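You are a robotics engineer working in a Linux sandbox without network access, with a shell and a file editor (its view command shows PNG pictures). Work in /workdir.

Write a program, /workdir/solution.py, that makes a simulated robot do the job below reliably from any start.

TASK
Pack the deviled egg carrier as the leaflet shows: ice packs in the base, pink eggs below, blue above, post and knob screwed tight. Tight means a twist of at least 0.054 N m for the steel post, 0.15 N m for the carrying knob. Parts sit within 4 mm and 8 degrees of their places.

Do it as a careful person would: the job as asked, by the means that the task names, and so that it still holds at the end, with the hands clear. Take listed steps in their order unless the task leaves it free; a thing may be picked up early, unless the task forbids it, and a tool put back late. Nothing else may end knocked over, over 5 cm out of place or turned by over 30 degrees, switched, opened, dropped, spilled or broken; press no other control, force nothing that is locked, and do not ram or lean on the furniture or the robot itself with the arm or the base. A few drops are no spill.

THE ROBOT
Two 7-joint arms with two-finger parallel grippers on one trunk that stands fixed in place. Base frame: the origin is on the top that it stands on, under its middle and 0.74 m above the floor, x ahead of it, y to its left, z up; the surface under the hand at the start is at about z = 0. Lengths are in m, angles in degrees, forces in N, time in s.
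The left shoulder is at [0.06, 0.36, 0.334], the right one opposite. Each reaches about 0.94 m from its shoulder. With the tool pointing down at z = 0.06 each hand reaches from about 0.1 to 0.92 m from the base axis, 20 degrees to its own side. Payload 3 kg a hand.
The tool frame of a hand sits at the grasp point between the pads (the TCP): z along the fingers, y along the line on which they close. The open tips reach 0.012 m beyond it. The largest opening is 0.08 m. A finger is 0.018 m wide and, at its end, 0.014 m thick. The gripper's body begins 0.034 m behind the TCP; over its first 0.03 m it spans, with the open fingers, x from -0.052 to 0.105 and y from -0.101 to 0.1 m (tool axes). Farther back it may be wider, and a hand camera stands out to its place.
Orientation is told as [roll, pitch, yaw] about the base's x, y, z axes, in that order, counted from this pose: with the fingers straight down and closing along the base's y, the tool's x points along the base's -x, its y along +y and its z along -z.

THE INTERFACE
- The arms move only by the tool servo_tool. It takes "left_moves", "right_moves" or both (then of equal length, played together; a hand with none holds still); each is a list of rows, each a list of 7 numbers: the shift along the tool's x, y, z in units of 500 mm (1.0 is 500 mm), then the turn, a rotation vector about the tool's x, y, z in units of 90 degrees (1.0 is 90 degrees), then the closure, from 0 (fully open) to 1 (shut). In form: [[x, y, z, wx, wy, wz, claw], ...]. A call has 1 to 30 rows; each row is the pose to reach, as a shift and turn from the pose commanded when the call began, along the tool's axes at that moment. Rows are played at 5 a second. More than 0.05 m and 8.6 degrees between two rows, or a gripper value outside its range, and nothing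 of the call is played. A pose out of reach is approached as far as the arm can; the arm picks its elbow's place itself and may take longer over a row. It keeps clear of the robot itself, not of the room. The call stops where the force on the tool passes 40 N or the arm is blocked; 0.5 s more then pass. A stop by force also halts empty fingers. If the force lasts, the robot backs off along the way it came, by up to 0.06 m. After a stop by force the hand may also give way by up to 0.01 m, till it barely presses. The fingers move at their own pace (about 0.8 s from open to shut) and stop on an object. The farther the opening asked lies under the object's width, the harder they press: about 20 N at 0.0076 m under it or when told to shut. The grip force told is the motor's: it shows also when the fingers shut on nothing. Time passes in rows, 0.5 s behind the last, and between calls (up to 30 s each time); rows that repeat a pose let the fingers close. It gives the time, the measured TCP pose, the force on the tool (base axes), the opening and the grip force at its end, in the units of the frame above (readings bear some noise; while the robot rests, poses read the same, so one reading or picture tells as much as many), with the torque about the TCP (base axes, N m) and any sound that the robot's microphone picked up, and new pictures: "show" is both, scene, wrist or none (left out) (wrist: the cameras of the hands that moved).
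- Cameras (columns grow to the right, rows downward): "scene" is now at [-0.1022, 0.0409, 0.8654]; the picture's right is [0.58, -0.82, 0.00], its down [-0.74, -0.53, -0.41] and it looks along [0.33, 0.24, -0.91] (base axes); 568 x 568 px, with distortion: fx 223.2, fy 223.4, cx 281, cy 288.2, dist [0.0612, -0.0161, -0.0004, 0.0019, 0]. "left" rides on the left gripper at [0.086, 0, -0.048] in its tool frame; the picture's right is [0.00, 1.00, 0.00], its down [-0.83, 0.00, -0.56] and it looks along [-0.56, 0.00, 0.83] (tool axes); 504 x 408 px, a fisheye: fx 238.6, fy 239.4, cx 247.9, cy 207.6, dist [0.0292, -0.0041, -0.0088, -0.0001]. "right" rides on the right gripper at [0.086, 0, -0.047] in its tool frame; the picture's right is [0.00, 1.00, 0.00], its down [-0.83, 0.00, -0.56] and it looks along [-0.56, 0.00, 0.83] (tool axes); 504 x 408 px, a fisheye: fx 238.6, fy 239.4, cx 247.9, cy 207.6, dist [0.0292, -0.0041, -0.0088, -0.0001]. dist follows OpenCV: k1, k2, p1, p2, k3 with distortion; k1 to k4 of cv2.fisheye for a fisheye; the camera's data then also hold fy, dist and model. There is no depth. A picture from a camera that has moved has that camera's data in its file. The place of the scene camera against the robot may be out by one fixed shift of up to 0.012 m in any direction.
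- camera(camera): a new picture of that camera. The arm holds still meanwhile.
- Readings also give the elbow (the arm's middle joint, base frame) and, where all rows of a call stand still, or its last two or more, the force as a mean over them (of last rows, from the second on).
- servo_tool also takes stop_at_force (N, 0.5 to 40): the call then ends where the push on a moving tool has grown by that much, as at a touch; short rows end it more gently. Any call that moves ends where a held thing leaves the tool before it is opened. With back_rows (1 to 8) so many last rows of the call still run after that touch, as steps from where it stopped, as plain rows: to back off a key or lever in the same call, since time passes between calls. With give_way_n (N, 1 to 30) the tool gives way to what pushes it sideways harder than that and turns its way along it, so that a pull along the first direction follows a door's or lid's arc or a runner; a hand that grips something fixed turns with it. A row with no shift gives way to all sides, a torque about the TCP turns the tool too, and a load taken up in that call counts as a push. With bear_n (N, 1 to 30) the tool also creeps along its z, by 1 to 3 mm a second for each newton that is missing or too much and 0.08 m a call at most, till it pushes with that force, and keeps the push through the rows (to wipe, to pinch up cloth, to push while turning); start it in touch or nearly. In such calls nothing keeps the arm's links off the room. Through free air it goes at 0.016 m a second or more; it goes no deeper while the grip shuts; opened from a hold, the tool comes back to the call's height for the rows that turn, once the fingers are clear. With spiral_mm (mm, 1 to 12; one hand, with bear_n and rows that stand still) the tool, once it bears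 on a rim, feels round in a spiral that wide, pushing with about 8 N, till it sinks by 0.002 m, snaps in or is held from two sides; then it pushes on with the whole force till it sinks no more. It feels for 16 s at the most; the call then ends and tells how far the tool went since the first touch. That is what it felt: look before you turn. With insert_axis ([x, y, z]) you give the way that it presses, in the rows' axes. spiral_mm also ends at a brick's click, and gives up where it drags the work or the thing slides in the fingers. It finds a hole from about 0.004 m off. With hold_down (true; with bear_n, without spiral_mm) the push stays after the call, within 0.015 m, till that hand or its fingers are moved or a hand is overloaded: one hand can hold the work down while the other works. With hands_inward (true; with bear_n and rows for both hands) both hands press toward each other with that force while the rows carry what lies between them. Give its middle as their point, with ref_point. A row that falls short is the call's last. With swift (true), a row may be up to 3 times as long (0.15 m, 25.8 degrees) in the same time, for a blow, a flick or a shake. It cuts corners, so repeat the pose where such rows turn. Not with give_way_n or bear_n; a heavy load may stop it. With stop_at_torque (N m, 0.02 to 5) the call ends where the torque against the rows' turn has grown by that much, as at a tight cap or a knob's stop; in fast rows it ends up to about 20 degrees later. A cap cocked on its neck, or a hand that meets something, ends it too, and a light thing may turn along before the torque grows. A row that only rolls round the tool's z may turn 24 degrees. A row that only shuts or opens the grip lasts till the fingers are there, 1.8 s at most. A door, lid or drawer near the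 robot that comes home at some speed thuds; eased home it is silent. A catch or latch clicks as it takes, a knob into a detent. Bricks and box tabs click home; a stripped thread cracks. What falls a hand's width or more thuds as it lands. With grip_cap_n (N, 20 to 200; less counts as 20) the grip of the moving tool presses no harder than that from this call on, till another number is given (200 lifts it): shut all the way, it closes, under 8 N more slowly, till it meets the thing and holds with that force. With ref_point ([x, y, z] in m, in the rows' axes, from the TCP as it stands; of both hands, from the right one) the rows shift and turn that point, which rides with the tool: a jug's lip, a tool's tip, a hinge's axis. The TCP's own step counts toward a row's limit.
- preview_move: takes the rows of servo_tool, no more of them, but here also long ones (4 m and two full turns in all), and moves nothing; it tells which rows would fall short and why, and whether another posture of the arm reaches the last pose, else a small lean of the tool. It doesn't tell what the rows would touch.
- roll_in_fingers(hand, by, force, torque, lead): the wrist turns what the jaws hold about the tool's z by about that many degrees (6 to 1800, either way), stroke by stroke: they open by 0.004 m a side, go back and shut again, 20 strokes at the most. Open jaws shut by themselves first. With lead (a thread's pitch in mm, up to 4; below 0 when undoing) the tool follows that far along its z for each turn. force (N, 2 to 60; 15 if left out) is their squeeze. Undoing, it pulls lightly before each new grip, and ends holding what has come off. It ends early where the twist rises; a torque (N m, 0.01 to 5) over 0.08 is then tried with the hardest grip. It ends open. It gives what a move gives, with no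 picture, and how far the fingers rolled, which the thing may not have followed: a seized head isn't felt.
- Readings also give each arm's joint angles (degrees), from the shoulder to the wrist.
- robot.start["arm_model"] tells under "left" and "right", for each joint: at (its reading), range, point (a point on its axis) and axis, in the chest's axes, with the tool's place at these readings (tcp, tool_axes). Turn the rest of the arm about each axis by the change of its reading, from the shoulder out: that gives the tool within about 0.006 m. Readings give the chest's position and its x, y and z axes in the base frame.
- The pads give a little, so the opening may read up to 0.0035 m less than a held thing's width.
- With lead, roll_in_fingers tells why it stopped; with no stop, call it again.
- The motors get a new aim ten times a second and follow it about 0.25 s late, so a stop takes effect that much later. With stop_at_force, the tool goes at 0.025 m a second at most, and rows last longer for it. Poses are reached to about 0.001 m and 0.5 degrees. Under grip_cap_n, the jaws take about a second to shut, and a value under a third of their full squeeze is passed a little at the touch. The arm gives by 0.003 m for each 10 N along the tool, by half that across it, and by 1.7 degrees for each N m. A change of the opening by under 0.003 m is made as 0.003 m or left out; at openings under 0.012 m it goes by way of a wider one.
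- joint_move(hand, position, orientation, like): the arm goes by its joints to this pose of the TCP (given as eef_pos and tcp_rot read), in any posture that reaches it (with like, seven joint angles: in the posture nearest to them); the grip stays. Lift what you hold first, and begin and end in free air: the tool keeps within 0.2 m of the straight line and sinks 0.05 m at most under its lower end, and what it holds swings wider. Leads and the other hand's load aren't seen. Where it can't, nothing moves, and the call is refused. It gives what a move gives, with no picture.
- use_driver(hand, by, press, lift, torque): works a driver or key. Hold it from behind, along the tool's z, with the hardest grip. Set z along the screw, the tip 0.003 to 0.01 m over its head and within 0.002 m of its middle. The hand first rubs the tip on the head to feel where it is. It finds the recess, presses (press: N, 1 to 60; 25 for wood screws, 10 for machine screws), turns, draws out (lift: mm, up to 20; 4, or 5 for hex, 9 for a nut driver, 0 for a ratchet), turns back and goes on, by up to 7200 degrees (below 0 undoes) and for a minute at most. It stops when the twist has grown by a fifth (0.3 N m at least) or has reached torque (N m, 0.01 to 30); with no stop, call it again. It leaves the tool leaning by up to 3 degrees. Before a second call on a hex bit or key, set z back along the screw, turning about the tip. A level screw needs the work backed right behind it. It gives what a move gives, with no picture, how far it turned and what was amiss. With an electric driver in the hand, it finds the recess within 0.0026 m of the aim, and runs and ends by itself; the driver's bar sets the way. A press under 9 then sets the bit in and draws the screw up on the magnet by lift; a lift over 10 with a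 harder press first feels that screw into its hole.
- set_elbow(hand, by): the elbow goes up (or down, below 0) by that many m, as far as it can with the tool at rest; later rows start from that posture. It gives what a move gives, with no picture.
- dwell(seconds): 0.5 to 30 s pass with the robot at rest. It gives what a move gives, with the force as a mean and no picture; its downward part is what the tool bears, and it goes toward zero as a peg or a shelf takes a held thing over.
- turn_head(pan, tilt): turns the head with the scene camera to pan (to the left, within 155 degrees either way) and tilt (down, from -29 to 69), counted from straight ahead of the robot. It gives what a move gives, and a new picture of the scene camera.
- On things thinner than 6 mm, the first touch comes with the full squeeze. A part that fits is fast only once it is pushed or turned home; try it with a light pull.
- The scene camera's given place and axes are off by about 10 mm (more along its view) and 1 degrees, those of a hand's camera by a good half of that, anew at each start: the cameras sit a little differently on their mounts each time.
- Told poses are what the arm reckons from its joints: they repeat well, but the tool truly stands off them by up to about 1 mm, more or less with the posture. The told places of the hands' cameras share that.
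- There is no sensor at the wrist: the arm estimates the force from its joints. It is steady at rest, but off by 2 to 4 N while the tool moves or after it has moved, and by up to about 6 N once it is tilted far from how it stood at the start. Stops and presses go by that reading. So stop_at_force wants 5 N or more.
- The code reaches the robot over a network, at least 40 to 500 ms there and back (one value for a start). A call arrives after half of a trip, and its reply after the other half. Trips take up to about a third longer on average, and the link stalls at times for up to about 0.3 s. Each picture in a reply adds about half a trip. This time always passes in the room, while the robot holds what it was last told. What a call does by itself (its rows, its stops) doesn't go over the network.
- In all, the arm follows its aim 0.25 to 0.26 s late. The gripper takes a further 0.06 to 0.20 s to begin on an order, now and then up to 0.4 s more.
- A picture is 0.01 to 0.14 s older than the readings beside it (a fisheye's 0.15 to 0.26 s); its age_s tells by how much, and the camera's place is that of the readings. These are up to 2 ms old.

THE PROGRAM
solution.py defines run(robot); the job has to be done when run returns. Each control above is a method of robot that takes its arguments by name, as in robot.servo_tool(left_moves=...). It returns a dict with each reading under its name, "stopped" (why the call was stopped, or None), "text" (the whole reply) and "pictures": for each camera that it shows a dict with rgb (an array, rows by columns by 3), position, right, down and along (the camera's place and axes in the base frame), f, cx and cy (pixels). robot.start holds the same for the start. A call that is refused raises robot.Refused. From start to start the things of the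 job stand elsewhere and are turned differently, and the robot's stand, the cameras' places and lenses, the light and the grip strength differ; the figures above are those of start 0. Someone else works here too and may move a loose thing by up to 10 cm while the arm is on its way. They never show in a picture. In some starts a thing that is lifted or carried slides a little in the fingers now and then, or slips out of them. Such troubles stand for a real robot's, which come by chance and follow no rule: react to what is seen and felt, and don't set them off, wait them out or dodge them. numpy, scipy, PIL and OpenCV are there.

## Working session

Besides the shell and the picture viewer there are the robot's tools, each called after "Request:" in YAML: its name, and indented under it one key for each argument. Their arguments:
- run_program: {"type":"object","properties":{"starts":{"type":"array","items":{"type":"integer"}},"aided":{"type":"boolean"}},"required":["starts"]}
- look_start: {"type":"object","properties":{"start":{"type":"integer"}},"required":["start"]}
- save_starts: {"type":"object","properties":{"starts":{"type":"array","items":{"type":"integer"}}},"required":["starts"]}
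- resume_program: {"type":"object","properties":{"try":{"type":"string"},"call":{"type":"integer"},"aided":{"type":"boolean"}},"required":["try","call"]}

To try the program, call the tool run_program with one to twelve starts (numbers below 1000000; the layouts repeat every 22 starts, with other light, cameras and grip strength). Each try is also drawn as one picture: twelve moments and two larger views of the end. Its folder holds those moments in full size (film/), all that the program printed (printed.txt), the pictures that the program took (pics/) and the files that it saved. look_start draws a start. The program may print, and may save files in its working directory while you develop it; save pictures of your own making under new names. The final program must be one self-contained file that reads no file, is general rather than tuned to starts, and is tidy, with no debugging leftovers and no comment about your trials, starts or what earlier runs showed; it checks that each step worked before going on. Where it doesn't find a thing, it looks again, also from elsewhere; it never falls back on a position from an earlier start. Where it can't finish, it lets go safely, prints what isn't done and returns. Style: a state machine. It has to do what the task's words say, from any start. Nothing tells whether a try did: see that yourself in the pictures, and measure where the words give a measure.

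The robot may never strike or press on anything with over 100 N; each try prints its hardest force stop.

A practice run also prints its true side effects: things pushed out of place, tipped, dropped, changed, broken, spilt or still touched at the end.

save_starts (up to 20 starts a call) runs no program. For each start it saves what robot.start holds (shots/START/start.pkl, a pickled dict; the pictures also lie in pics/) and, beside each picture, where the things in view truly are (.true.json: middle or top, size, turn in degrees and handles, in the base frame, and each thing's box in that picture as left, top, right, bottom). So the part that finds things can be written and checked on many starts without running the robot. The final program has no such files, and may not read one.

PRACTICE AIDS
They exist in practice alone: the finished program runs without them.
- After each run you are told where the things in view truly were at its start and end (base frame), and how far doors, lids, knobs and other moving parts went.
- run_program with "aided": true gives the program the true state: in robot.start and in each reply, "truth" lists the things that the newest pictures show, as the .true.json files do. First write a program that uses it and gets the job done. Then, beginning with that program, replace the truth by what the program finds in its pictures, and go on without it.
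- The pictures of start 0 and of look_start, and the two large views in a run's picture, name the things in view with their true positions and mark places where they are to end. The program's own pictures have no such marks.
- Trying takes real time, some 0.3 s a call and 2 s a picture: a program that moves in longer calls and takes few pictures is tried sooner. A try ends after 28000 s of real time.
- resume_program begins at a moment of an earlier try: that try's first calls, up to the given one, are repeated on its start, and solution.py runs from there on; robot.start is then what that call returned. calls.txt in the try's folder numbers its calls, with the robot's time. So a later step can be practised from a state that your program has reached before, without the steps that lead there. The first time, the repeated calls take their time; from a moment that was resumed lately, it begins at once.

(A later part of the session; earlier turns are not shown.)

View /workdir/v/f0.png

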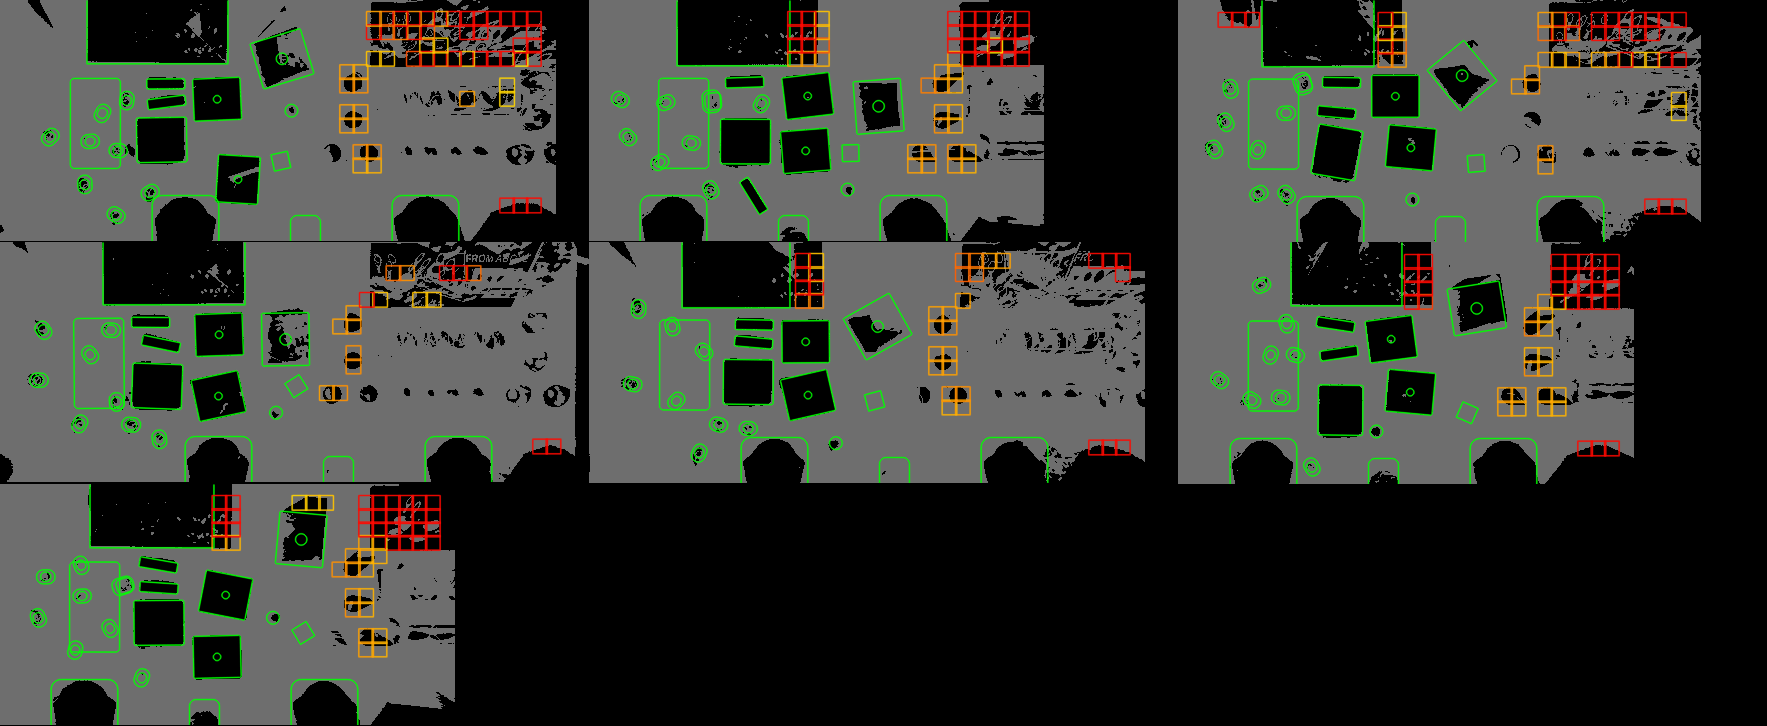

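```bash
cd /workdir && wc -l src/*.py dev/*.py && cat src/a_arm.py src/b_room.py
```

```text
  204 src/a_arm.py
  154 src/b_room.py
  168 src/c_view.py
   65 src/d_parts.py
  193 src/e_find.py
   99 src/f_rig.py
   32 dev/ba0.py
   47 dev/cam.py
   33 dev/data.py
   48 dev/kin.py
   36 dev/kin_part.py
   13 dev/lay.py
   17 dev/mock.py
   13 dev/mod.py
   27 dev/p1.py
    4 dev/p10.py
   27 dev/p11.py
   19 dev/p12.py
    7 dev/p13.py
   16 dev/p14.py
   14 dev/p15.py
   15 dev/p2.py
   24 dev/p3.py
   23 dev/p4.py
   30 dev/p5.py
   13 dev/p6.py
   50 dev/p7.py
   20 dev/p8.py
   18 dev/p9.py
   88 dev/plib.py
   26 dev/rec.py
   55 dev/s1.py
    9 dev/t_cal.py
   15 dev/t_cand.py
   18 dev/t_close.py
   19 dev/t_err.py
   24 dev/t_find.py
   45 dev/t_shape.py
    8 dev/t_wall.py
 1736 total
"""Packs the deviled egg carrier: ice packs, lower tray, pink eggs, post, upper tray, blue eggs, cover, knob.

Lengths are in metres and angles in degrees unless a name says otherwise. Poses are 4 x 4 matrices in the base frame.
"""
import itertools
from dataclasses import dataclass

import cv2
import numpy as np
from scipy.optimize import least_squares
from scipy.sparse.csgraph import dijkstra
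from scipy.spatial.distance import cdist
from scipy.spatial.transform import Rotation

HANDS = ('left', 'right')
OTHER = {'left': 'right', 'right': 'left'}


# ---------------------------------------------------------------------------------------------------------------------
# Poses
# ---------------------------------------------------------------------------------------------------------------------

def spin(axis, radians):
    """Rotation matrices about one coordinate axis, for any array of angles."""
    cos, sin = np.cos(radians), np.sin(radians)
    a, b = (axis + 1) % 3, (axis + 2) % 3
    out = np.zeros(np.shape(radians) + (3, 3))
    out[..., axis, axis] = 1
    out[..., a, a] = out[..., b, b] = cos
    out[..., a, b], out[..., b, a] = -sin, sin
    return out


def pose(x=0., y=0., z=0., yaw=0., pitch=0., roll=0.):
    out = np.eye(4)
    out[:3, :3] = spin(2, np.radians(yaw)) @ spin(1, np.radians(pitch)) @ spin(0, np.radians(roll))
    out[:3, 3] = x, y, z
    return out


DOWN = np.diag([-1., 1., -1., 1.])


def shifted(frame, by):
    out = frame.copy()
    out[..., :3, 3] += by
    return out


def carried(frame, points):
    return points @ np.swapaxes(frame[..., :3, :3], -1, -2) + frame[..., None, :3, 3]


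def yaw_of(frame):
    return float(np.degrees(np.arctan2(frame[1, 0], frame[0, 0])))


def tilt_of(frame):
    return float(np.degrees(np.arccos(min(1., abs(frame[2, 2])))))


def wrapped(angle, period=360.):
    return (angle + period / 2) % period - period / 2


def apart(a, b):
    return float(np.hypot(*(a[:2, 3] - b[:2, 3])))


def turn_between(a, b):
    return float(np.degrees(Rotation.from_matrix(a[:3, :3].T @ b[:3, :3]).magnitude()))


def between(a, b, shares):
    """Poses on the straight way from a to b."""
    shares = np.asarray(shares, float)[:, None]
    turn = Rotation.from_matrix(a[:3, :3].T @ b[:3, :3]).as_rotvec()
    out = np.tile(np.eye(4), (len(shares), 1, 1))
    out[:, :3, :3] = a[:3, :3] @ Rotation.from_rotvec(shares * turn).as_matrix()
    out[:, :3, 3] = a[:3, 3] + shares * (b[:3, 3] - a[:3, 3])
    return out


# ---------------------------------------------------------------------------------------------------------------------
# The arms: kinematics and shape
# ---------------------------------------------------------------------------------------------------------------------

SHOULDER = {'left': np.array([.06, .36, .334]), 'right': np.array([.06, -.36, .334])}
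JOINT_SIGN = {'left': np.array([-1., 1, -1, 1, -1, 1, -1]), 'right': np.ones(7)}
JOINT_LOW = np.array([-164., -99, -164, 6, -164, -33, -209])
JOINT_HIGH = np.array([164., 99, 164, 174, 164, 179, 119])
JOINT_SPARE = np.array([10., 6, 10, 3, 5, 4, 14])
LINK = np.array([[0, 0, 0], [0, 0, 0], [0, 0, .316], [.0825, 0, 0], [-.0825, 0, .384], [0, 0, 0], [-.088, 0, 0]])
TOOL_LENGTH = .207


def link_frames(hand, joints):
    """Frames of the seven links and of the tool, for any array of postures."""
    angles = np.radians(np.asarray(joints, float) * JOINT_SIGN[hand])
    frames = np.zeros(angles.shape[:-1] + (8, 4, 4))
    frames[..., 3, 3] = 1
    axes, place = np.eye(3), SHOULDER[hand]
    for j in range(7):
        place = place + axes @ LINK[j]
        axes = axes @ spin(1 if j % 2 else 2, angles[..., j])
        frames[..., j, :3, :3], frames[..., j, :3, 3] = axes, place
    frames[..., 7, :3, :3], frames[..., 7, :3, 3] = axes, place + axes[..., 2] * TOOL_LENGTH
    return frames


def tool_at(hand, joints):
    return link_frames(hand, joints)[..., 7, :, :]


def postures(hand, tool, last_joint=None):
    """All postures that reach a tool pose with room to the joint limits, in closed form over the last joint."""
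    if last_joint is None:
        last_joint = np.arange(JOINT_LOW[6] + JOINT_SPARE[6], JOINT_HIGH[6] - JOINT_SPARE[6], 3.)
    a7 = np.radians(last_joint * JOINT_SIGN[hand][6])
    wrist_axes = tool[:3, :3] @ spin(2, -a7)
    reach = tool[:3, 3] - tool[:3, 2] * TOOL_LENGTH - wrist_axes @ LINK[6] - SHOULDER[hand]
    upper, fore = np.linalg.norm(LINK[2] + LINK[3]), np.linalg.norm(LINK[4])
    bend = np.arctan2(LINK[3, 0], LINK[2, 2]) + np.arctan2(LINK[3, 0], LINK[4, 2])
    found = []
    with np.errstate(invalid='ignore'):
        a4 = np.pi + bend - np.arccos((upper ** 2 + fore ** 2 - (reach ** 2).sum(1)) / (2 * upper * fore))
        in_fore = (LINK[2] + LINK[3]) @ spin(1, a4) + LINK[4]
        in_wrist = np.einsum('nji,nj->ni', wrist_axes, reach)
        side = np.sign(in_fore[:, 0])
        for flip in (1, -1):
            a6 = (np.arctan2(-in_wrist[:, 0], in_wrist[:, 2])
                  + flip * np.arccos(in_fore[:, 2] / np.hypot(in_wrist[:, 0], in_wrist[:, 2])))
            turned = np.einsum('nij,nj->ni', spin(1, a6), in_wrist)
            a5 = np.arctan2(-turned[:, 1] * side, turned[:, 0] * side)
            axes = wrist_axes @ spin(1, -a6) @ spin(2, -a5) @ spin(1, -a4)
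            for lean in (1, -1):
                a1 = np.arctan2(lean * axes[:, 1, 2], lean * axes[:, 0, 2])
                a2 = lean * np.arccos(np.clip(axes[:, 2, 2], -1, 1))
                a3 = np.arctan2(lean * axes[:, 2, 1], -lean * axes[:, 2, 0])
                found.append(np.stack([a1, a2, a3, a4, a5, a6, a7], 1))
        joints = np.degrees(np.vstack(found)) * JOINT_SIGN[hand]
        joints[:, 5] = (joints[:, 5] + 90) % 360 - 90
        return joints[((joints >= JOINT_LOW + JOINT_SPARE) & (joints <= JOINT_HIGH - JOINT_SPARE)).all(1)]


def strain(joints):
    """How awkward postures are: 0 for an upright, unwound arm that is far from its limits."""
    joints = np.asarray(joints)
    room = np.minimum(joints - JOINT_LOW, JOINT_HIGH - joints) / JOINT_SPARE
    return ((np.abs(joints[..., 2]) + np.abs(joints[..., 4])) / 100 + np.abs(joints[..., 6]) / 600
            + (np.clip(2.5 - room, 0, None) ** 2).sum(-1) / 4)


def balls(start, end, count, radius):
    return np.column_stack([np.linspace(start, end, count), np.full(count, radius)])


LINK_BALLS = {
    0: balls((0, -.05, -.06), (0, -.05, -.06), 1, .06),
    1: np.vstack([balls((0, -.075, 0), (0, .075, 0), 3, .06), balls((0, 0, .07), (0, 0, .19), 3, .06)]),
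    2: np.vstack([balls((0, 0, -.09), (0, 0, -.04), 2, .06), balls((.04, .04, -.025), (.0825, .07, 0), 2, .062)]),
    3: np.vstack([balls((0, 0, 0), (0, -.07, 0), 2, .062), balls((-.05, -.035, .035), (-.0825, 0, .11), 3, .06)]),
    4: np.vstack([balls((0, 0, -.22), (0, .04, -.17), 2, .056), balls((0, .075, -.13), (0, .09, -.06), 3, .036),
                  balls((0, .02, 0), (0, .082, 0), 2, .053)]),
    5: np.vstack([balls((-.04, 0, 0), (-.088, 0, .02), 2, .053), balls((-.088, 0, -.04), (-.088, 0, 0), 2, .05)]),
}
HAND_BALLS = np.vstack([
    balls((-.009, -.09, -.047), (-.009, .09, -.047), 13, .012), balls((.009, -.09, -.047), (.009, .09, -.047), 13, .012),
    balls((0, -.073, -.072), (0, .073, -.072), 7, .031), balls((0, -.073, -.098), (0, .073, -.098), 5, .031),
    balls((-.04, -.007, -.056), (-.04, .007, -.056), 2, .013), balls((-.035, 0, -.075), (.05, 0, -.09), 4, .02),
    balls((.085, 0, -.062), (.097, 0, -.068), 2, .017), balls((.075, 0, -.085), (.095, 0, -.085), 2, .018),
    balls((0, 0, -.135), (0, 0, -.135), 1, .046), balls((0, -.072, -.135), (0, .072, -.135), 5, .026)])
TRUNK_BALLS = np.vstack([balls((0, 0, .1), (-.1, 0, .87), 16, .035), balls((-.1, 0, .88), (-.1, 0, .88), 1, .07)]
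                        + [balls((.06, y, .06), (.06, y, .12), 2, .075) for y in (-.36, .36)]
                        + [balls((.06, y, .17), (.06, y, .26), 4, .06) for y in (-.36, .36)])


def finger_balls(opening):
    one = np.vstack([balls((-.003, .007, .005), (.003, .007, .005), 2, .0072),
                     balls((-.003, .007, -.005), (.003, .007, -.005), 2, .0072),
                     balls((0, .011, -.014), (0, .017, -.026), 2, .0105)]) + (0, opening / 2, 0, 0)
    return np.vstack([one, one * (1, -1, 1, 1)])


def placed_balls(frame, shape):
    centres = carried(frame, shape[:, :3])
    return np.concatenate([centres, np.broadcast_to(shape[:, 3:], centres.shape[:-1] + (1,))], -1)


def arm_balls(hand, frames, links=tuple(LINK_BALLS)):
    """Balls that fill an arm's links. The left arm is the mirror image of the right one."""
    mirror = (1, JOINT_SIGN[hand][0], 1, 1)
    return np.concatenate([placed_balls(frames[..., link, :, :], LINK_BALLS[link] * mirror) for link in links], -2)


def whole_arm(hand, joints):
    frames = link_frames(hand, joints)
    return np.vstack([arm_balls(hand, frames), placed_balls(frames[7], np.vstack([HAND_BALLS, finger_balls(.08)]))])


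def ball_gap(these, those):
    """For each set of moving balls, the least gap to one set of fixed balls."""
    gaps = (cdist(these[..., :3].reshape(-1, 3), those[:, :3]) - those[:, 3]).min(1).reshape(these.shape[:-1])
    return (gaps - these[..., 3]).min(-1)


# ---------------------------------------------------------------------------------------------------------------------
# Free room and ways through it
# ---------------------------------------------------------------------------------------------------------------------

FAR_ENOUGH = .04
ARM_MARGIN = .025
HAND_MARGIN = .003
WALL_MARGIN = .006
TRAVEL_MARGIN = .02
LOAD_TILT = 40.


def box(frame, half_x, half_y, top, corner=0., slope=0.):
    """An upright box that stands on the table, with rounded corners and a top that may rise along its x."""
    return [frame[0, 3], frame[1, 3], np.radians(yaw_of(frame)), half_x, half_y, corner, top, slope]


ROBOT_FEET = [box(pose(0, 0), .075, .045, .12, .02), box(pose(.02, .36), .115, .1, .022, .03),
              box(pose(.02, -.36), .115, .1, .022, .03)]


def plan_distance(points, boxes):
    """Signed distance in plan view between points and boxes, pair by pair, and each point's x along its box."""
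    dx, dy = points[..., 0] - boxes[..., 0], points[..., 1] - boxes[..., 1]
    cos, sin = np.cos(boxes[..., 2]), np.sin(boxes[..., 2])
    along = dx * cos + dy * sin
    qx = np.abs(along) - boxes[..., 3] + boxes[..., 5]
    qy = np.abs(dy * cos - dx * sin) - boxes[..., 4] + boxes[..., 5]
    return np.hypot(qx.clip(0), qy.clip(0)) + np.maximum(qx, qy).clip(None, 0) - boxes[..., 5], along


def box_gap(spheres, boxes):
    """For each set of balls, the least gap to any box, counted up to FAR_ENOUGH."""
    flat = spheres.reshape(-1, 4)
    gaps = np.full(len(flat), FAR_ENOUGH)
    tops = boxes[:, 6] + boxes[:, 7] * boxes[:, 3]
    low = np.flatnonzero(flat[:, 2] - flat[:, 3] < tops.max() + FAR_ENOUGH)
    reach = flat[low, 3:] + FAR_ENOUGH
    near = cdist(flat[low, :2], boxes[:, :2]) < np.hypot(boxes[:, 3], boxes[:, 4]) + reach
    ball, which = np.nonzero(near & (flat[low, 2:3] - reach < tops))
    points, boxes = flat[low[ball]], boxes[which]
    side, along = plan_distance(points, boxes)
    above = (points[:, 2] - boxes[:, 6] - boxes[:, 7] * along) / np.hypot(1, boxes[:, 7])
    distance = np.hypot(side.clip(0), above.clip(0)) + np.maximum(side, above).clip(None, 0)
    np.minimum.at(gaps, low[ball], distance - points[:, 3])
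    return gaps.reshape(spheres.shape[:-1]).min(-1)


class Space:
    """The room that one arm has between the table, the walls, things on the table and the rest of the robot."""

    def __init__(self, hand, walls, boxes, other_joints=None, opening=.08, load=None, load_up=None):
        self.hand, self.walls, self.load_up = hand, walls, load_up
        self.boxes = np.array(ROBOT_FEET + list(boxes))
        self.other = None if other_joints is None else whole_arm(OTHER[hand], other_joints) + (0, 0, 0, .03)
        self.tool_shape = np.vstack([HAND_BALLS + (0, 0, 0, HAND_MARGIN), finger_balls(opening)]
                                    + ([] if load is None else [load]))

    def room_gap(self, spheres):
        to_walls = (self.walls - WALL_MARGIN - spheres[..., :2]).min(-1)
        gap = np.minimum((np.minimum(to_walls, spheres[..., 2]) - spheres[..., 3]).min(-1), box_gap(spheres, self.boxes))
        return gap if self.other is None else np.minimum(gap, ball_gap(spheres, self.other))

    def tool_gap(self, tools):
        spheres = placed_balls(tools, self.tool_shape)
        return np.minimum(self.room_gap(spheres), ball_gap(spheres, TRUNK_BALLS))

    def arm_gap(self, frames):
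        links = self.room_gap(arm_balls(self.hand, frames, (1, 2, 3, 4, 5)) + (0, 0, 0, ARM_MARGIN))
        trunk = ball_gap(arm_balls(self.hand, frames, (2, 3, 4, 5)), TRUNK_BALLS)
        upper = arm_balls(self.hand, frames, (0, 1))[..., None, :, :]
        outer = np.concatenate([arm_balls(self.hand, frames, (4, 5)) + (0, 0, 0, ARM_MARGIN),
                                placed_balls(frames[..., 7, :, :], self.tool_shape[::2])], -2)[..., None, :]
        own = (np.linalg.norm(outer[..., :3] - upper[..., :3], axis=-1) - outer[..., 3] - upper[..., 3]).min((-1, -2))
        return np.minimum(links, np.minimum(trunk, own))

    def gap(self, joints):
        frames = link_frames(self.hand, joints)
        return np.minimum(self.tool_gap(frames[..., 7, :, :]), self.arm_gap(frames))

    def free_postures(self, tool, margin=0., count=40):
        """The least strained postures at a tool pose whose links keep clear, best first."""
        options = postures(self.hand, tool)
        options = options[np.argsort(strain(options))]
        options = options[::len(options) // count + 1]
        return options[self.arm_gap(link_frames(self.hand, options)) > margin] if len(options) else options

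    def route(self, start, goal, tries=120):
        """Postures that lead from start to goal through free room, or None."""
        ends = np.array([start, goal])
        end_gaps = self.gap(ends)
        end_tilt = self.load_tilt(ends).max()

        def passable(joints):
            eased = (end_gaps - .002 + .0006 * cdist(joints, ends, 'chebyshev')).min(1)
            return (self.gap(joints) > np.minimum(eased, TRAVEL_MARGIN)) & (self.load_tilt(joints) < end_tilt + LOAD_TILT)

        def open_line(a, b):
            line = np.linspace(a, b, int(np.abs(b - a) @ (1, 1, .7, .8, .4, .4, .2) / 2.5) + 3)
            return passable(line[2::5]).all() and passable(line).all()

        if open_line(start, goal):
            return [goal]
        escapes = [(0, 0, rise) for rise in (.04, .09, .15, .22, .32)] + [(-.05, 0, .04), (0, -.05, .02)]
        raised = [nearest_posture(self.hand, shifted(tool_at(self.hand, end), by), end) for end in ends for by in escapes]
        nodes = np.array([start, goal] + [joints for joints in raised if joints is not None])
        dice = np.random.default_rng(0)
        for spread in (0, 15, 35):
            if spread:
                pairs, share = dice.choice(nodes, (2, 150)), dice.random((150, 1))
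                extra = pairs[0] * share + pairs[1] * (1 - share) + dice.normal(0, spread, (150, 7))
                extra = extra.clip(JOINT_LOW + JOINT_SPARE, JOINT_HIGH - JOINT_SPARE)
                nodes = np.vstack([nodes, extra[passable(extra)][:30]])
            way = lazy_search(nodes, open_line, tries)
            if way is not None:
                return way
        return None

    def load_tilt(self, joints):
        if self.load_up is None:
            return np.zeros(len(joints))
        return np.degrees(np.arccos((tool_at(self.hand, joints)[:, 2, :3] @ self.load_up).clip(-1, 1)))


def nearest_posture(hand, tool, like, within=75.):
    """The posture at a tool pose that is most like a given one, or None if there is only a quite different one."""
    last = (like[6] + np.arange(-45, 45.1, 1.)).clip(JOINT_LOW[6] + JOINT_SPARE[6], JOINT_HIGH[6] - JOINT_SPARE[6])
    options = postures(hand, tool, last)
    options = options[np.abs(options - like).max(1, initial=0) < within]
    return options[np.argmin(((options - like) ** 2).sum(1))] if len(options) else None


def lazy_search(nodes, open_line, tries):
    """The quickest chain from node 0 to node 1, where a link is only tested once the best chain needs it."""
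    cost = cdist(nodes, nodes, 'chebyshev') + .2 * cdist(nodes, nodes) + 40
    cost[0, 1] = cost[1, 0] = 0
    tested = set()
    for _ in range(tries):
        before = dijkstra(cost, indices=1, return_predecessors=True)[1]
        if before[0] < 0:
            return None
        chain = [0]
        while chain[-1] != 1:
            chain.append(before[chain[-1]])
        for a, b in zip(chain, chain[1:]):
            if (a, b) not in tested and not open_line(nodes[a], nodes[b]):
                cost[a, b] = cost[b, a] = 0
                break
            tested.add((a, b))
        else:
            return list(nodes[chain[1:]])
    return None
```

```bash
cd /workdir && cat src/c_view.py src/d_parts.py
```

```text
# ---------------------------------------------------------------------------------------------------------------------
# Pictures
# ---------------------------------------------------------------------------------------------------------------------

# Each material's range of tints, as log(red / green) and log(blue / green) counted from the table's wood.
TINTS = {'wood': ((.02, .06), (-.1, -.38)), 'white': ((-.27, .37), (-.24, .2)), 'teal': ((-.62, .35), (-2.5, .2)),
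         'navy': ((-.68, .95), (-1., 1.2)), 'blue': ((-.48, .48), (-.68, .68)), 'pink': ((.04, .47), (.3, .56)),
         'yolk': ((-.07, -.6), (0, -1.5)), 'red': ((.6, -.1), (2., .2)), 'green': ((-.7, -.4), (-1.8, -.5))}


class Camera:
    """What is learnt about one camera: how it truly sits on its mount, and how it renders the table's wood."""

    def __init__(self):
        self.fix = np.zeros(6)
        self.wood = None


class View:
    """One picture with its geometry. Pixels that show the robot itself or the lens's border are masked out."""

    def __init__(self, picture, camera, robot_balls):
        self.camera = camera
        self.rgb = np.asarray(picture['rgb'])
        self.told_place = np.array(picture['position'], float)
        axes = np.array([picture['right'], picture['down'], picture['along']], float).T
        self.told_axes = Rotation.from_matrix(axes).as_matrix()
        self.focal = np.array([picture['f'], picture['fy']])
        self.centre = np.array([picture['cx'], picture['cy']])
        self.dist = np.array(picture['dist'], float)
        self.fisheye = picture['model'] == 'fisheye'
        self.aim()
        self.clear = self.clear_pixels(robot_balls)
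        red, green, blue = cv2.split(np.log(cv2.GaussianBlur(self.rgb.astype(np.float32), (0, 0), .7) + 3))
        self.tint = np.dstack([red - green, blue - green, (red + green + blue) / 3])
        self.shares = None

    def likeness(self, look):
        """An image that is about 1 higher on surfaces of that look than beside them."""
        if look in ('pale', 'dark'):
            return self.tint[..., 2] * (3 if look == 'pale' else -2)
        if self.shares is None:
            tints = self.tint[..., :2] - self.camera.wood[:2].astype(np.float32)
            weights = []
            for start, end in np.float32(list(TINTS.values())):
                along = ((tints - start) @ (end - start) / ((end - start) ** 2).sum()).clip(0, 1)
                miss = ((tints - start - along[..., None] * (end - start)) ** 2).sum(-1)
                weights.append(1 / (miss + .003) ** 2)
            self.shares = dict(zip(TINTS, np.uint8(255 * (weights / np.sum(weights, 0)))))
        return sum(self.shares[name] / np.float32(255) for name in look.split())

    def aim(self, fix=None):
        fix = self.camera.fix if fix is None else fix
        self.place = self.told_place + self.told_axes @ fix[:3]
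        self.axes = self.told_axes @ Rotation.from_rotvec(fix[3:]).as_matrix()

    def project(self, points):
        seen, k = (points - self.place) @ self.axes, self.dist
        if self.fisheye:
            radius = np.hypot(seen[..., 0], seen[..., 1]) + 1e-12
            angle = np.arctan2(radius, seen[..., 2])
            bent = angle * np.polyval([*k[3::-1], 1], np.minimum(angle, 1.3) ** 2)
            return seen[..., :2] * (bent / radius)[..., None] * self.focal + self.centre
        flat = seen[..., :2] / np.maximum(seen[..., 2:], 1e-3)
        square = (flat ** 2).sum(-1, keepdims=True)
        bent = flat * np.polyval([k[4], k[1], k[0], 1], np.minimum(square, 3.5))
        return (bent + 2 * flat * (flat @ k[[3, 2]])[..., None] + square * k[[3, 2]]) * self.focal + self.centre

    def sight(self, pixels):
        """Directions of a hand camera's pixels, in the camera's own axes."""
        flat = (pixels - self.centre) / self.focal
        bent = np.linalg.norm(flat, axis=-1, keepdims=True) + 1e-12
        angle = bent
        for _ in range(6):
            angle = bent / np.polyval([*self.dist[3::-1], 1], angle ** 2)
        return np.concatenate([flat * np.sin(angle) / bent, np.cos(angle)], -1)

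    def clear_pixels(self, robot_balls):
        clear = np.full(self.rgb.shape[:2], 0 if self.fisheye else 1, np.uint8)
        if self.fisheye:
            cv2.circle(clear, tuple(int(v) for v in self.centre), int(1.08 * self.focal[0]), 1, -1)
            clear[int(self.centre[1] + .58 * self.focal[1]):] = 0
        clear[:2] = clear[-2:] = clear[:, :2] = clear[:, -2:] = 0
        turns = np.linspace(0, 2 * np.pi, 12, endpoint=False)
        for *middle, radius in robot_balls:
            way = np.array(middle) - self.place
            if way @ self.axes[:, 2] > radius / 2 and np.linalg.norm(way) > 1.5 * radius:
                across = np.linalg.svd(way[None])[2][1:]
                rim = middle + 1.1 * radius * np.column_stack([np.cos(turns), np.sin(turns)]) @ across
                cv2.fillPoly(clear, [self.project(rim).clip(-3000, 3000).round().astype(np.int32)], 0)
        return clear

    def sample(self, image, points, pixels=None):
        """An image's values where points are seen, and whether they are in clear view."""
        pixels = self.project(points) if pixels is None else pixels
        grid = pixels.reshape(len(pixels), -1, 2).clip(-9, 3000).astype(np.float32)
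        values = cv2.remap(image, grid, None, cv2.INTER_LINEAR).reshape(pixels.shape[:-1] + image.shape[2:])
        return values, cv2.remap(self.clear, grid, None, cv2.INTER_NEAREST).reshape(pixels.shape[:-1]) > 0


def table_grid(xs, ys, height=0.):
    return np.stack([*np.meshgrid(xs, ys, indexing='ij'), np.full((len(xs), len(ys)), height)], -1)


def learn_wood(views):
    """Notes for each camera the tint of the table, which is the reddest of the large surfaces that it sees."""
    grid = table_grid(np.arange(.05, .7, .01), np.arange(-.4, .9, .01))
    for camera in {view.camera for view in views}:
        samples = [view.sample(view.tint, grid) for view in views if view.camera is camera]
        tints = np.vstack([tint[seen] for tint, seen in samples] + [np.zeros((1, 3))])
        low, high = np.percentile(tints[:, 0], (65, 90))
        camera.wood = np.median(tints[(tints[:, 0] >= low) & (tints[:, 0] <= high)], 0)


def find_walls(views):
    """The x of the back wall and the y of the left wall: the lines at which the table's wood ends. None if unseen."""
    lines = np.arange(0, 1.1, .003), np.arange(-.6, 1.4, .003)
    support = [np.zeros(len(line)) for line in lines]
    for view in views:
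        tint, seen = view.sample(view.tint, table_grid(*lines))
        red = cv2.blur(tint[..., 0] - view.camera.wood[0], (3, 3))
        for axis in (0, 1):
            inner, outer = np.roll(red, 3, axis), np.roll(red, -3, axis)
            wood = seen & (np.abs(red) < .09)
            ends = np.roll(wood, 3, axis) & np.roll(wood, 8, axis) & np.roll(seen, -3, axis) & (inner - outer > .08)
            beyond = np.roll(wood, -12, axis)
            support[axis] += ((inner - outer).clip(0, .2) / .2 * ends - 2 * beyond).sum(1 - axis)
    support = [np.convolve(counts, np.ones(3) / 3, 'same') for counts in support]
    if min(counts.max() for counts in support) < 12:
        return None
    return np.array([line[np.argmax(counts)] for line, counts in zip(lines, support)])


def calibrate(views):
    """Finds how the hand cameras truly sit: so that the sight lines to details seen in two pictures meet."""
    cameras = list({view.camera: None for view in views})
    sift = cv2.SIFT_create(nfeatures=1200, contrastThreshold=.012, enable_precise_upscale=True)
    details = []
    for view in views:
        grey = cv2.normalize(view.tint[..., 2].clip(2.5, None), None, 0, 255, cv2.NORM_MINMAX, cv2.CV_8U)
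        points, codes = sift.detectAndCompute(grey, cv2.erode(view.clear, np.ones((7, 7))))
        details.append((view.sight(cv2.KeyPoint_convert(points)), codes, np.array([point.size for point in points])))
    pairs = []
    for a, b in itertools.combinations(range(len(views)), 2):
        for best, second in cv2.BFMatcher().knnMatch(details[a][1], details[b][1], k=2):
            if best.distance < .75 * second.distance and details[a][2][best.queryIdx] < 9:
                pairs.append((a, b, *details[a][0][best.queryIdx], *details[b][0][best.trainIdx]))
    pairs = np.array(pairs).reshape(-1, 8)

    def misses(fixes):
        for view in views:
            view.aim(fixes.reshape(-1, 6)[cameras.index(view.camera)])
        places, axes = np.array([view.place for view in views]), np.array([view.axes for view in views])
        a, b = pairs[:, :2].T.astype(int)
        first, second = np.einsum('nij,nj->ni', axes[a], pairs[:, 2:5]), np.einsum('nij,nj->ni', axes[b], pairs[:, 5:])
        span = places[b] - places[a]
        scale = np.sqrt((np.cross(first, span) ** 2 + np.cross(second, span) ** 2).sum(1) + 1e-12)
        return np.append((np.cross(first, second) * span).sum(1) / scale * views[0].focal[0], fixes * 10)

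    fixes = np.concatenate([camera.fix for camera in cameras])
    for tolerance in (4, 2, 1, .5, .3):
        fixes = least_squares(misses, fixes, loss='cauchy', f_scale=tolerance, x_scale=.01).x
    agreed = int((np.abs(misses(fixes)[:len(pairs)]) < .6).sum())
    for camera, fix in zip(cameras, fixes.reshape(-1, 6)):
        camera.fix = fix
    return agreed


# ---------------------------------------------------------------------------------------------------------------------
# The things on the table. Each has its origin in the middle of its underside, with x along its length.
# ---------------------------------------------------------------------------------------------------------------------

def slab(half_x, half_y, corner, *heights):
    """The corner points of a rounded rectangle, at each of some heights."""
    turns = np.radians([quarter + part for quarter in range(0, 360, 90) for part in np.linspace(.1, 89.9, 7)])
    ring = np.column_stack([np.cos(turns), np.sin(turns)])
    ring = ring * corner + np.sign(ring) * (half_x - corner, half_y - corner)
    return np.vstack([np.column_stack([ring, np.full(len(ring), height)]) for height in heights])


def drum(radius, *heights):
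    return slab(radius, radius, radius, *heights)


@dataclass(frozen=True, eq=False)
class Kind:
    name: str
    tiers: tuple     # what it fills, as boxes: half length, half width, top, corner radius
    outlines: tuple  # how it looks, as convex pieces: points, look, roughness
    mark: tuple      # how it shows from above: height, half length, half width, corner radius, band width, look
    turns: int = 2   # how often it is the same in a full turn; 0 if it is round


def egg_kind(colour, look):
    white = [drum(share, height) * (.027, .0205, 1) for share, height in ((.45, 0), (.75, .006), (.97, .013), (1, .017))]
    yolk = [drum(1, .018, .022) * (.0145, .0125, 1), drum(.008, .029)]
    return Kind(f'{colour} egg', ((.027, .0205, .018, .02), (.014, .013, .031, .013)),
                ((np.vstack(white), look, 0), (np.vstack(yolk), 'yolk wood', .0015)),
                (.021, .024, .024, .024, .011, colour))


BASE = Kind('base', ((.075, .067, .034, .005),),
            ((np.vstack([slab(.0737, .0659, .0055, 0), slab(.0747, .0666, .0055, .034)]), 'teal blue', 0),),
            (.017, .075, .067, .005, .03, 'teal blue'))
PACK = Kind('ice pack', ((.057, .015, .02, .004),),
            ((np.vstack([slab(.0528, .0108, .001, 0), slab(.0566, .0146, .0047, .004, .0185),
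                         slab(.0551, .0131, .003, .02)]), 'navy blue', 0),), (.012, .057, .016, .004, .02, 'navy'))
TRAY = Kind('tray', ((.071, .063, .009, .005), (.011, .011, .042, .011)),
            ((slab(.0706, .0626, .0047, 0, .004), 'white', 0), (drum(.0065, .0425), 'dark', 0)),
            (.003, .071, .063, .005, .03, 'white'))
PINK, BLUE = egg_kind('pink', 'pink'), egg_kind('blue', 'blue teal')
POST = Kind('post', ((.006, .006, .123, .006),), ((drum(.006, .008, .109), 'dark', 0),), (), 0)
COVER = Kind('cover', ((.079, .071, .093, .004), (.017, .017, .107, .017)),
             ((drum(.0168, .0925, .1075), 'teal blue', 0), (slab(.0777, .0698, .0046, 0, .092), 'white', .0008)),
             (.1, .018, .018, .018, .02, 'teal'))
KNOB = Kind('knob', ((.019, .019, .033, .019),),
            ((np.vstack([drum(.0183, .019, .03), drum(.0163, .033)]), 'teal blue', .0008),),
            (.025, .02, .02, .02, .02, 'teal'), 0)
BLOCK = Kind('block', ((.025, .025, .034, .001),), ((slab(.025, .025, .001, .034), 'pale', 0),),
             (.034, .025, .025, .001, .017, 'pale'), 4)
BOARD = Kind('board', ((.135, .075, .01, .012),), ((slab(.135, .075, .012, .01), 'pale', .001),),
             (.01, .135, .075, .012, .03, 'pale'))
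EGGS = (PINK, BLUE)


def boxes_of(kind, frame):
    """The boxes that a thing fills, grown by as much as its tilt needs."""
    lean = np.sin(np.radians(tilt_of(frame))) if frame[2, 2] > 0 else 1.
    return [box(shifted(frame, frame[:3, 2] * top / 2), half_x + lean * top / 2, half_y + lean * top / 2,
                frame[2, 3] + top * frame[2, 2].clip(0) + lean * half_y, corner)
            for half_x, half_y, top, corner in kind.tiers]
```

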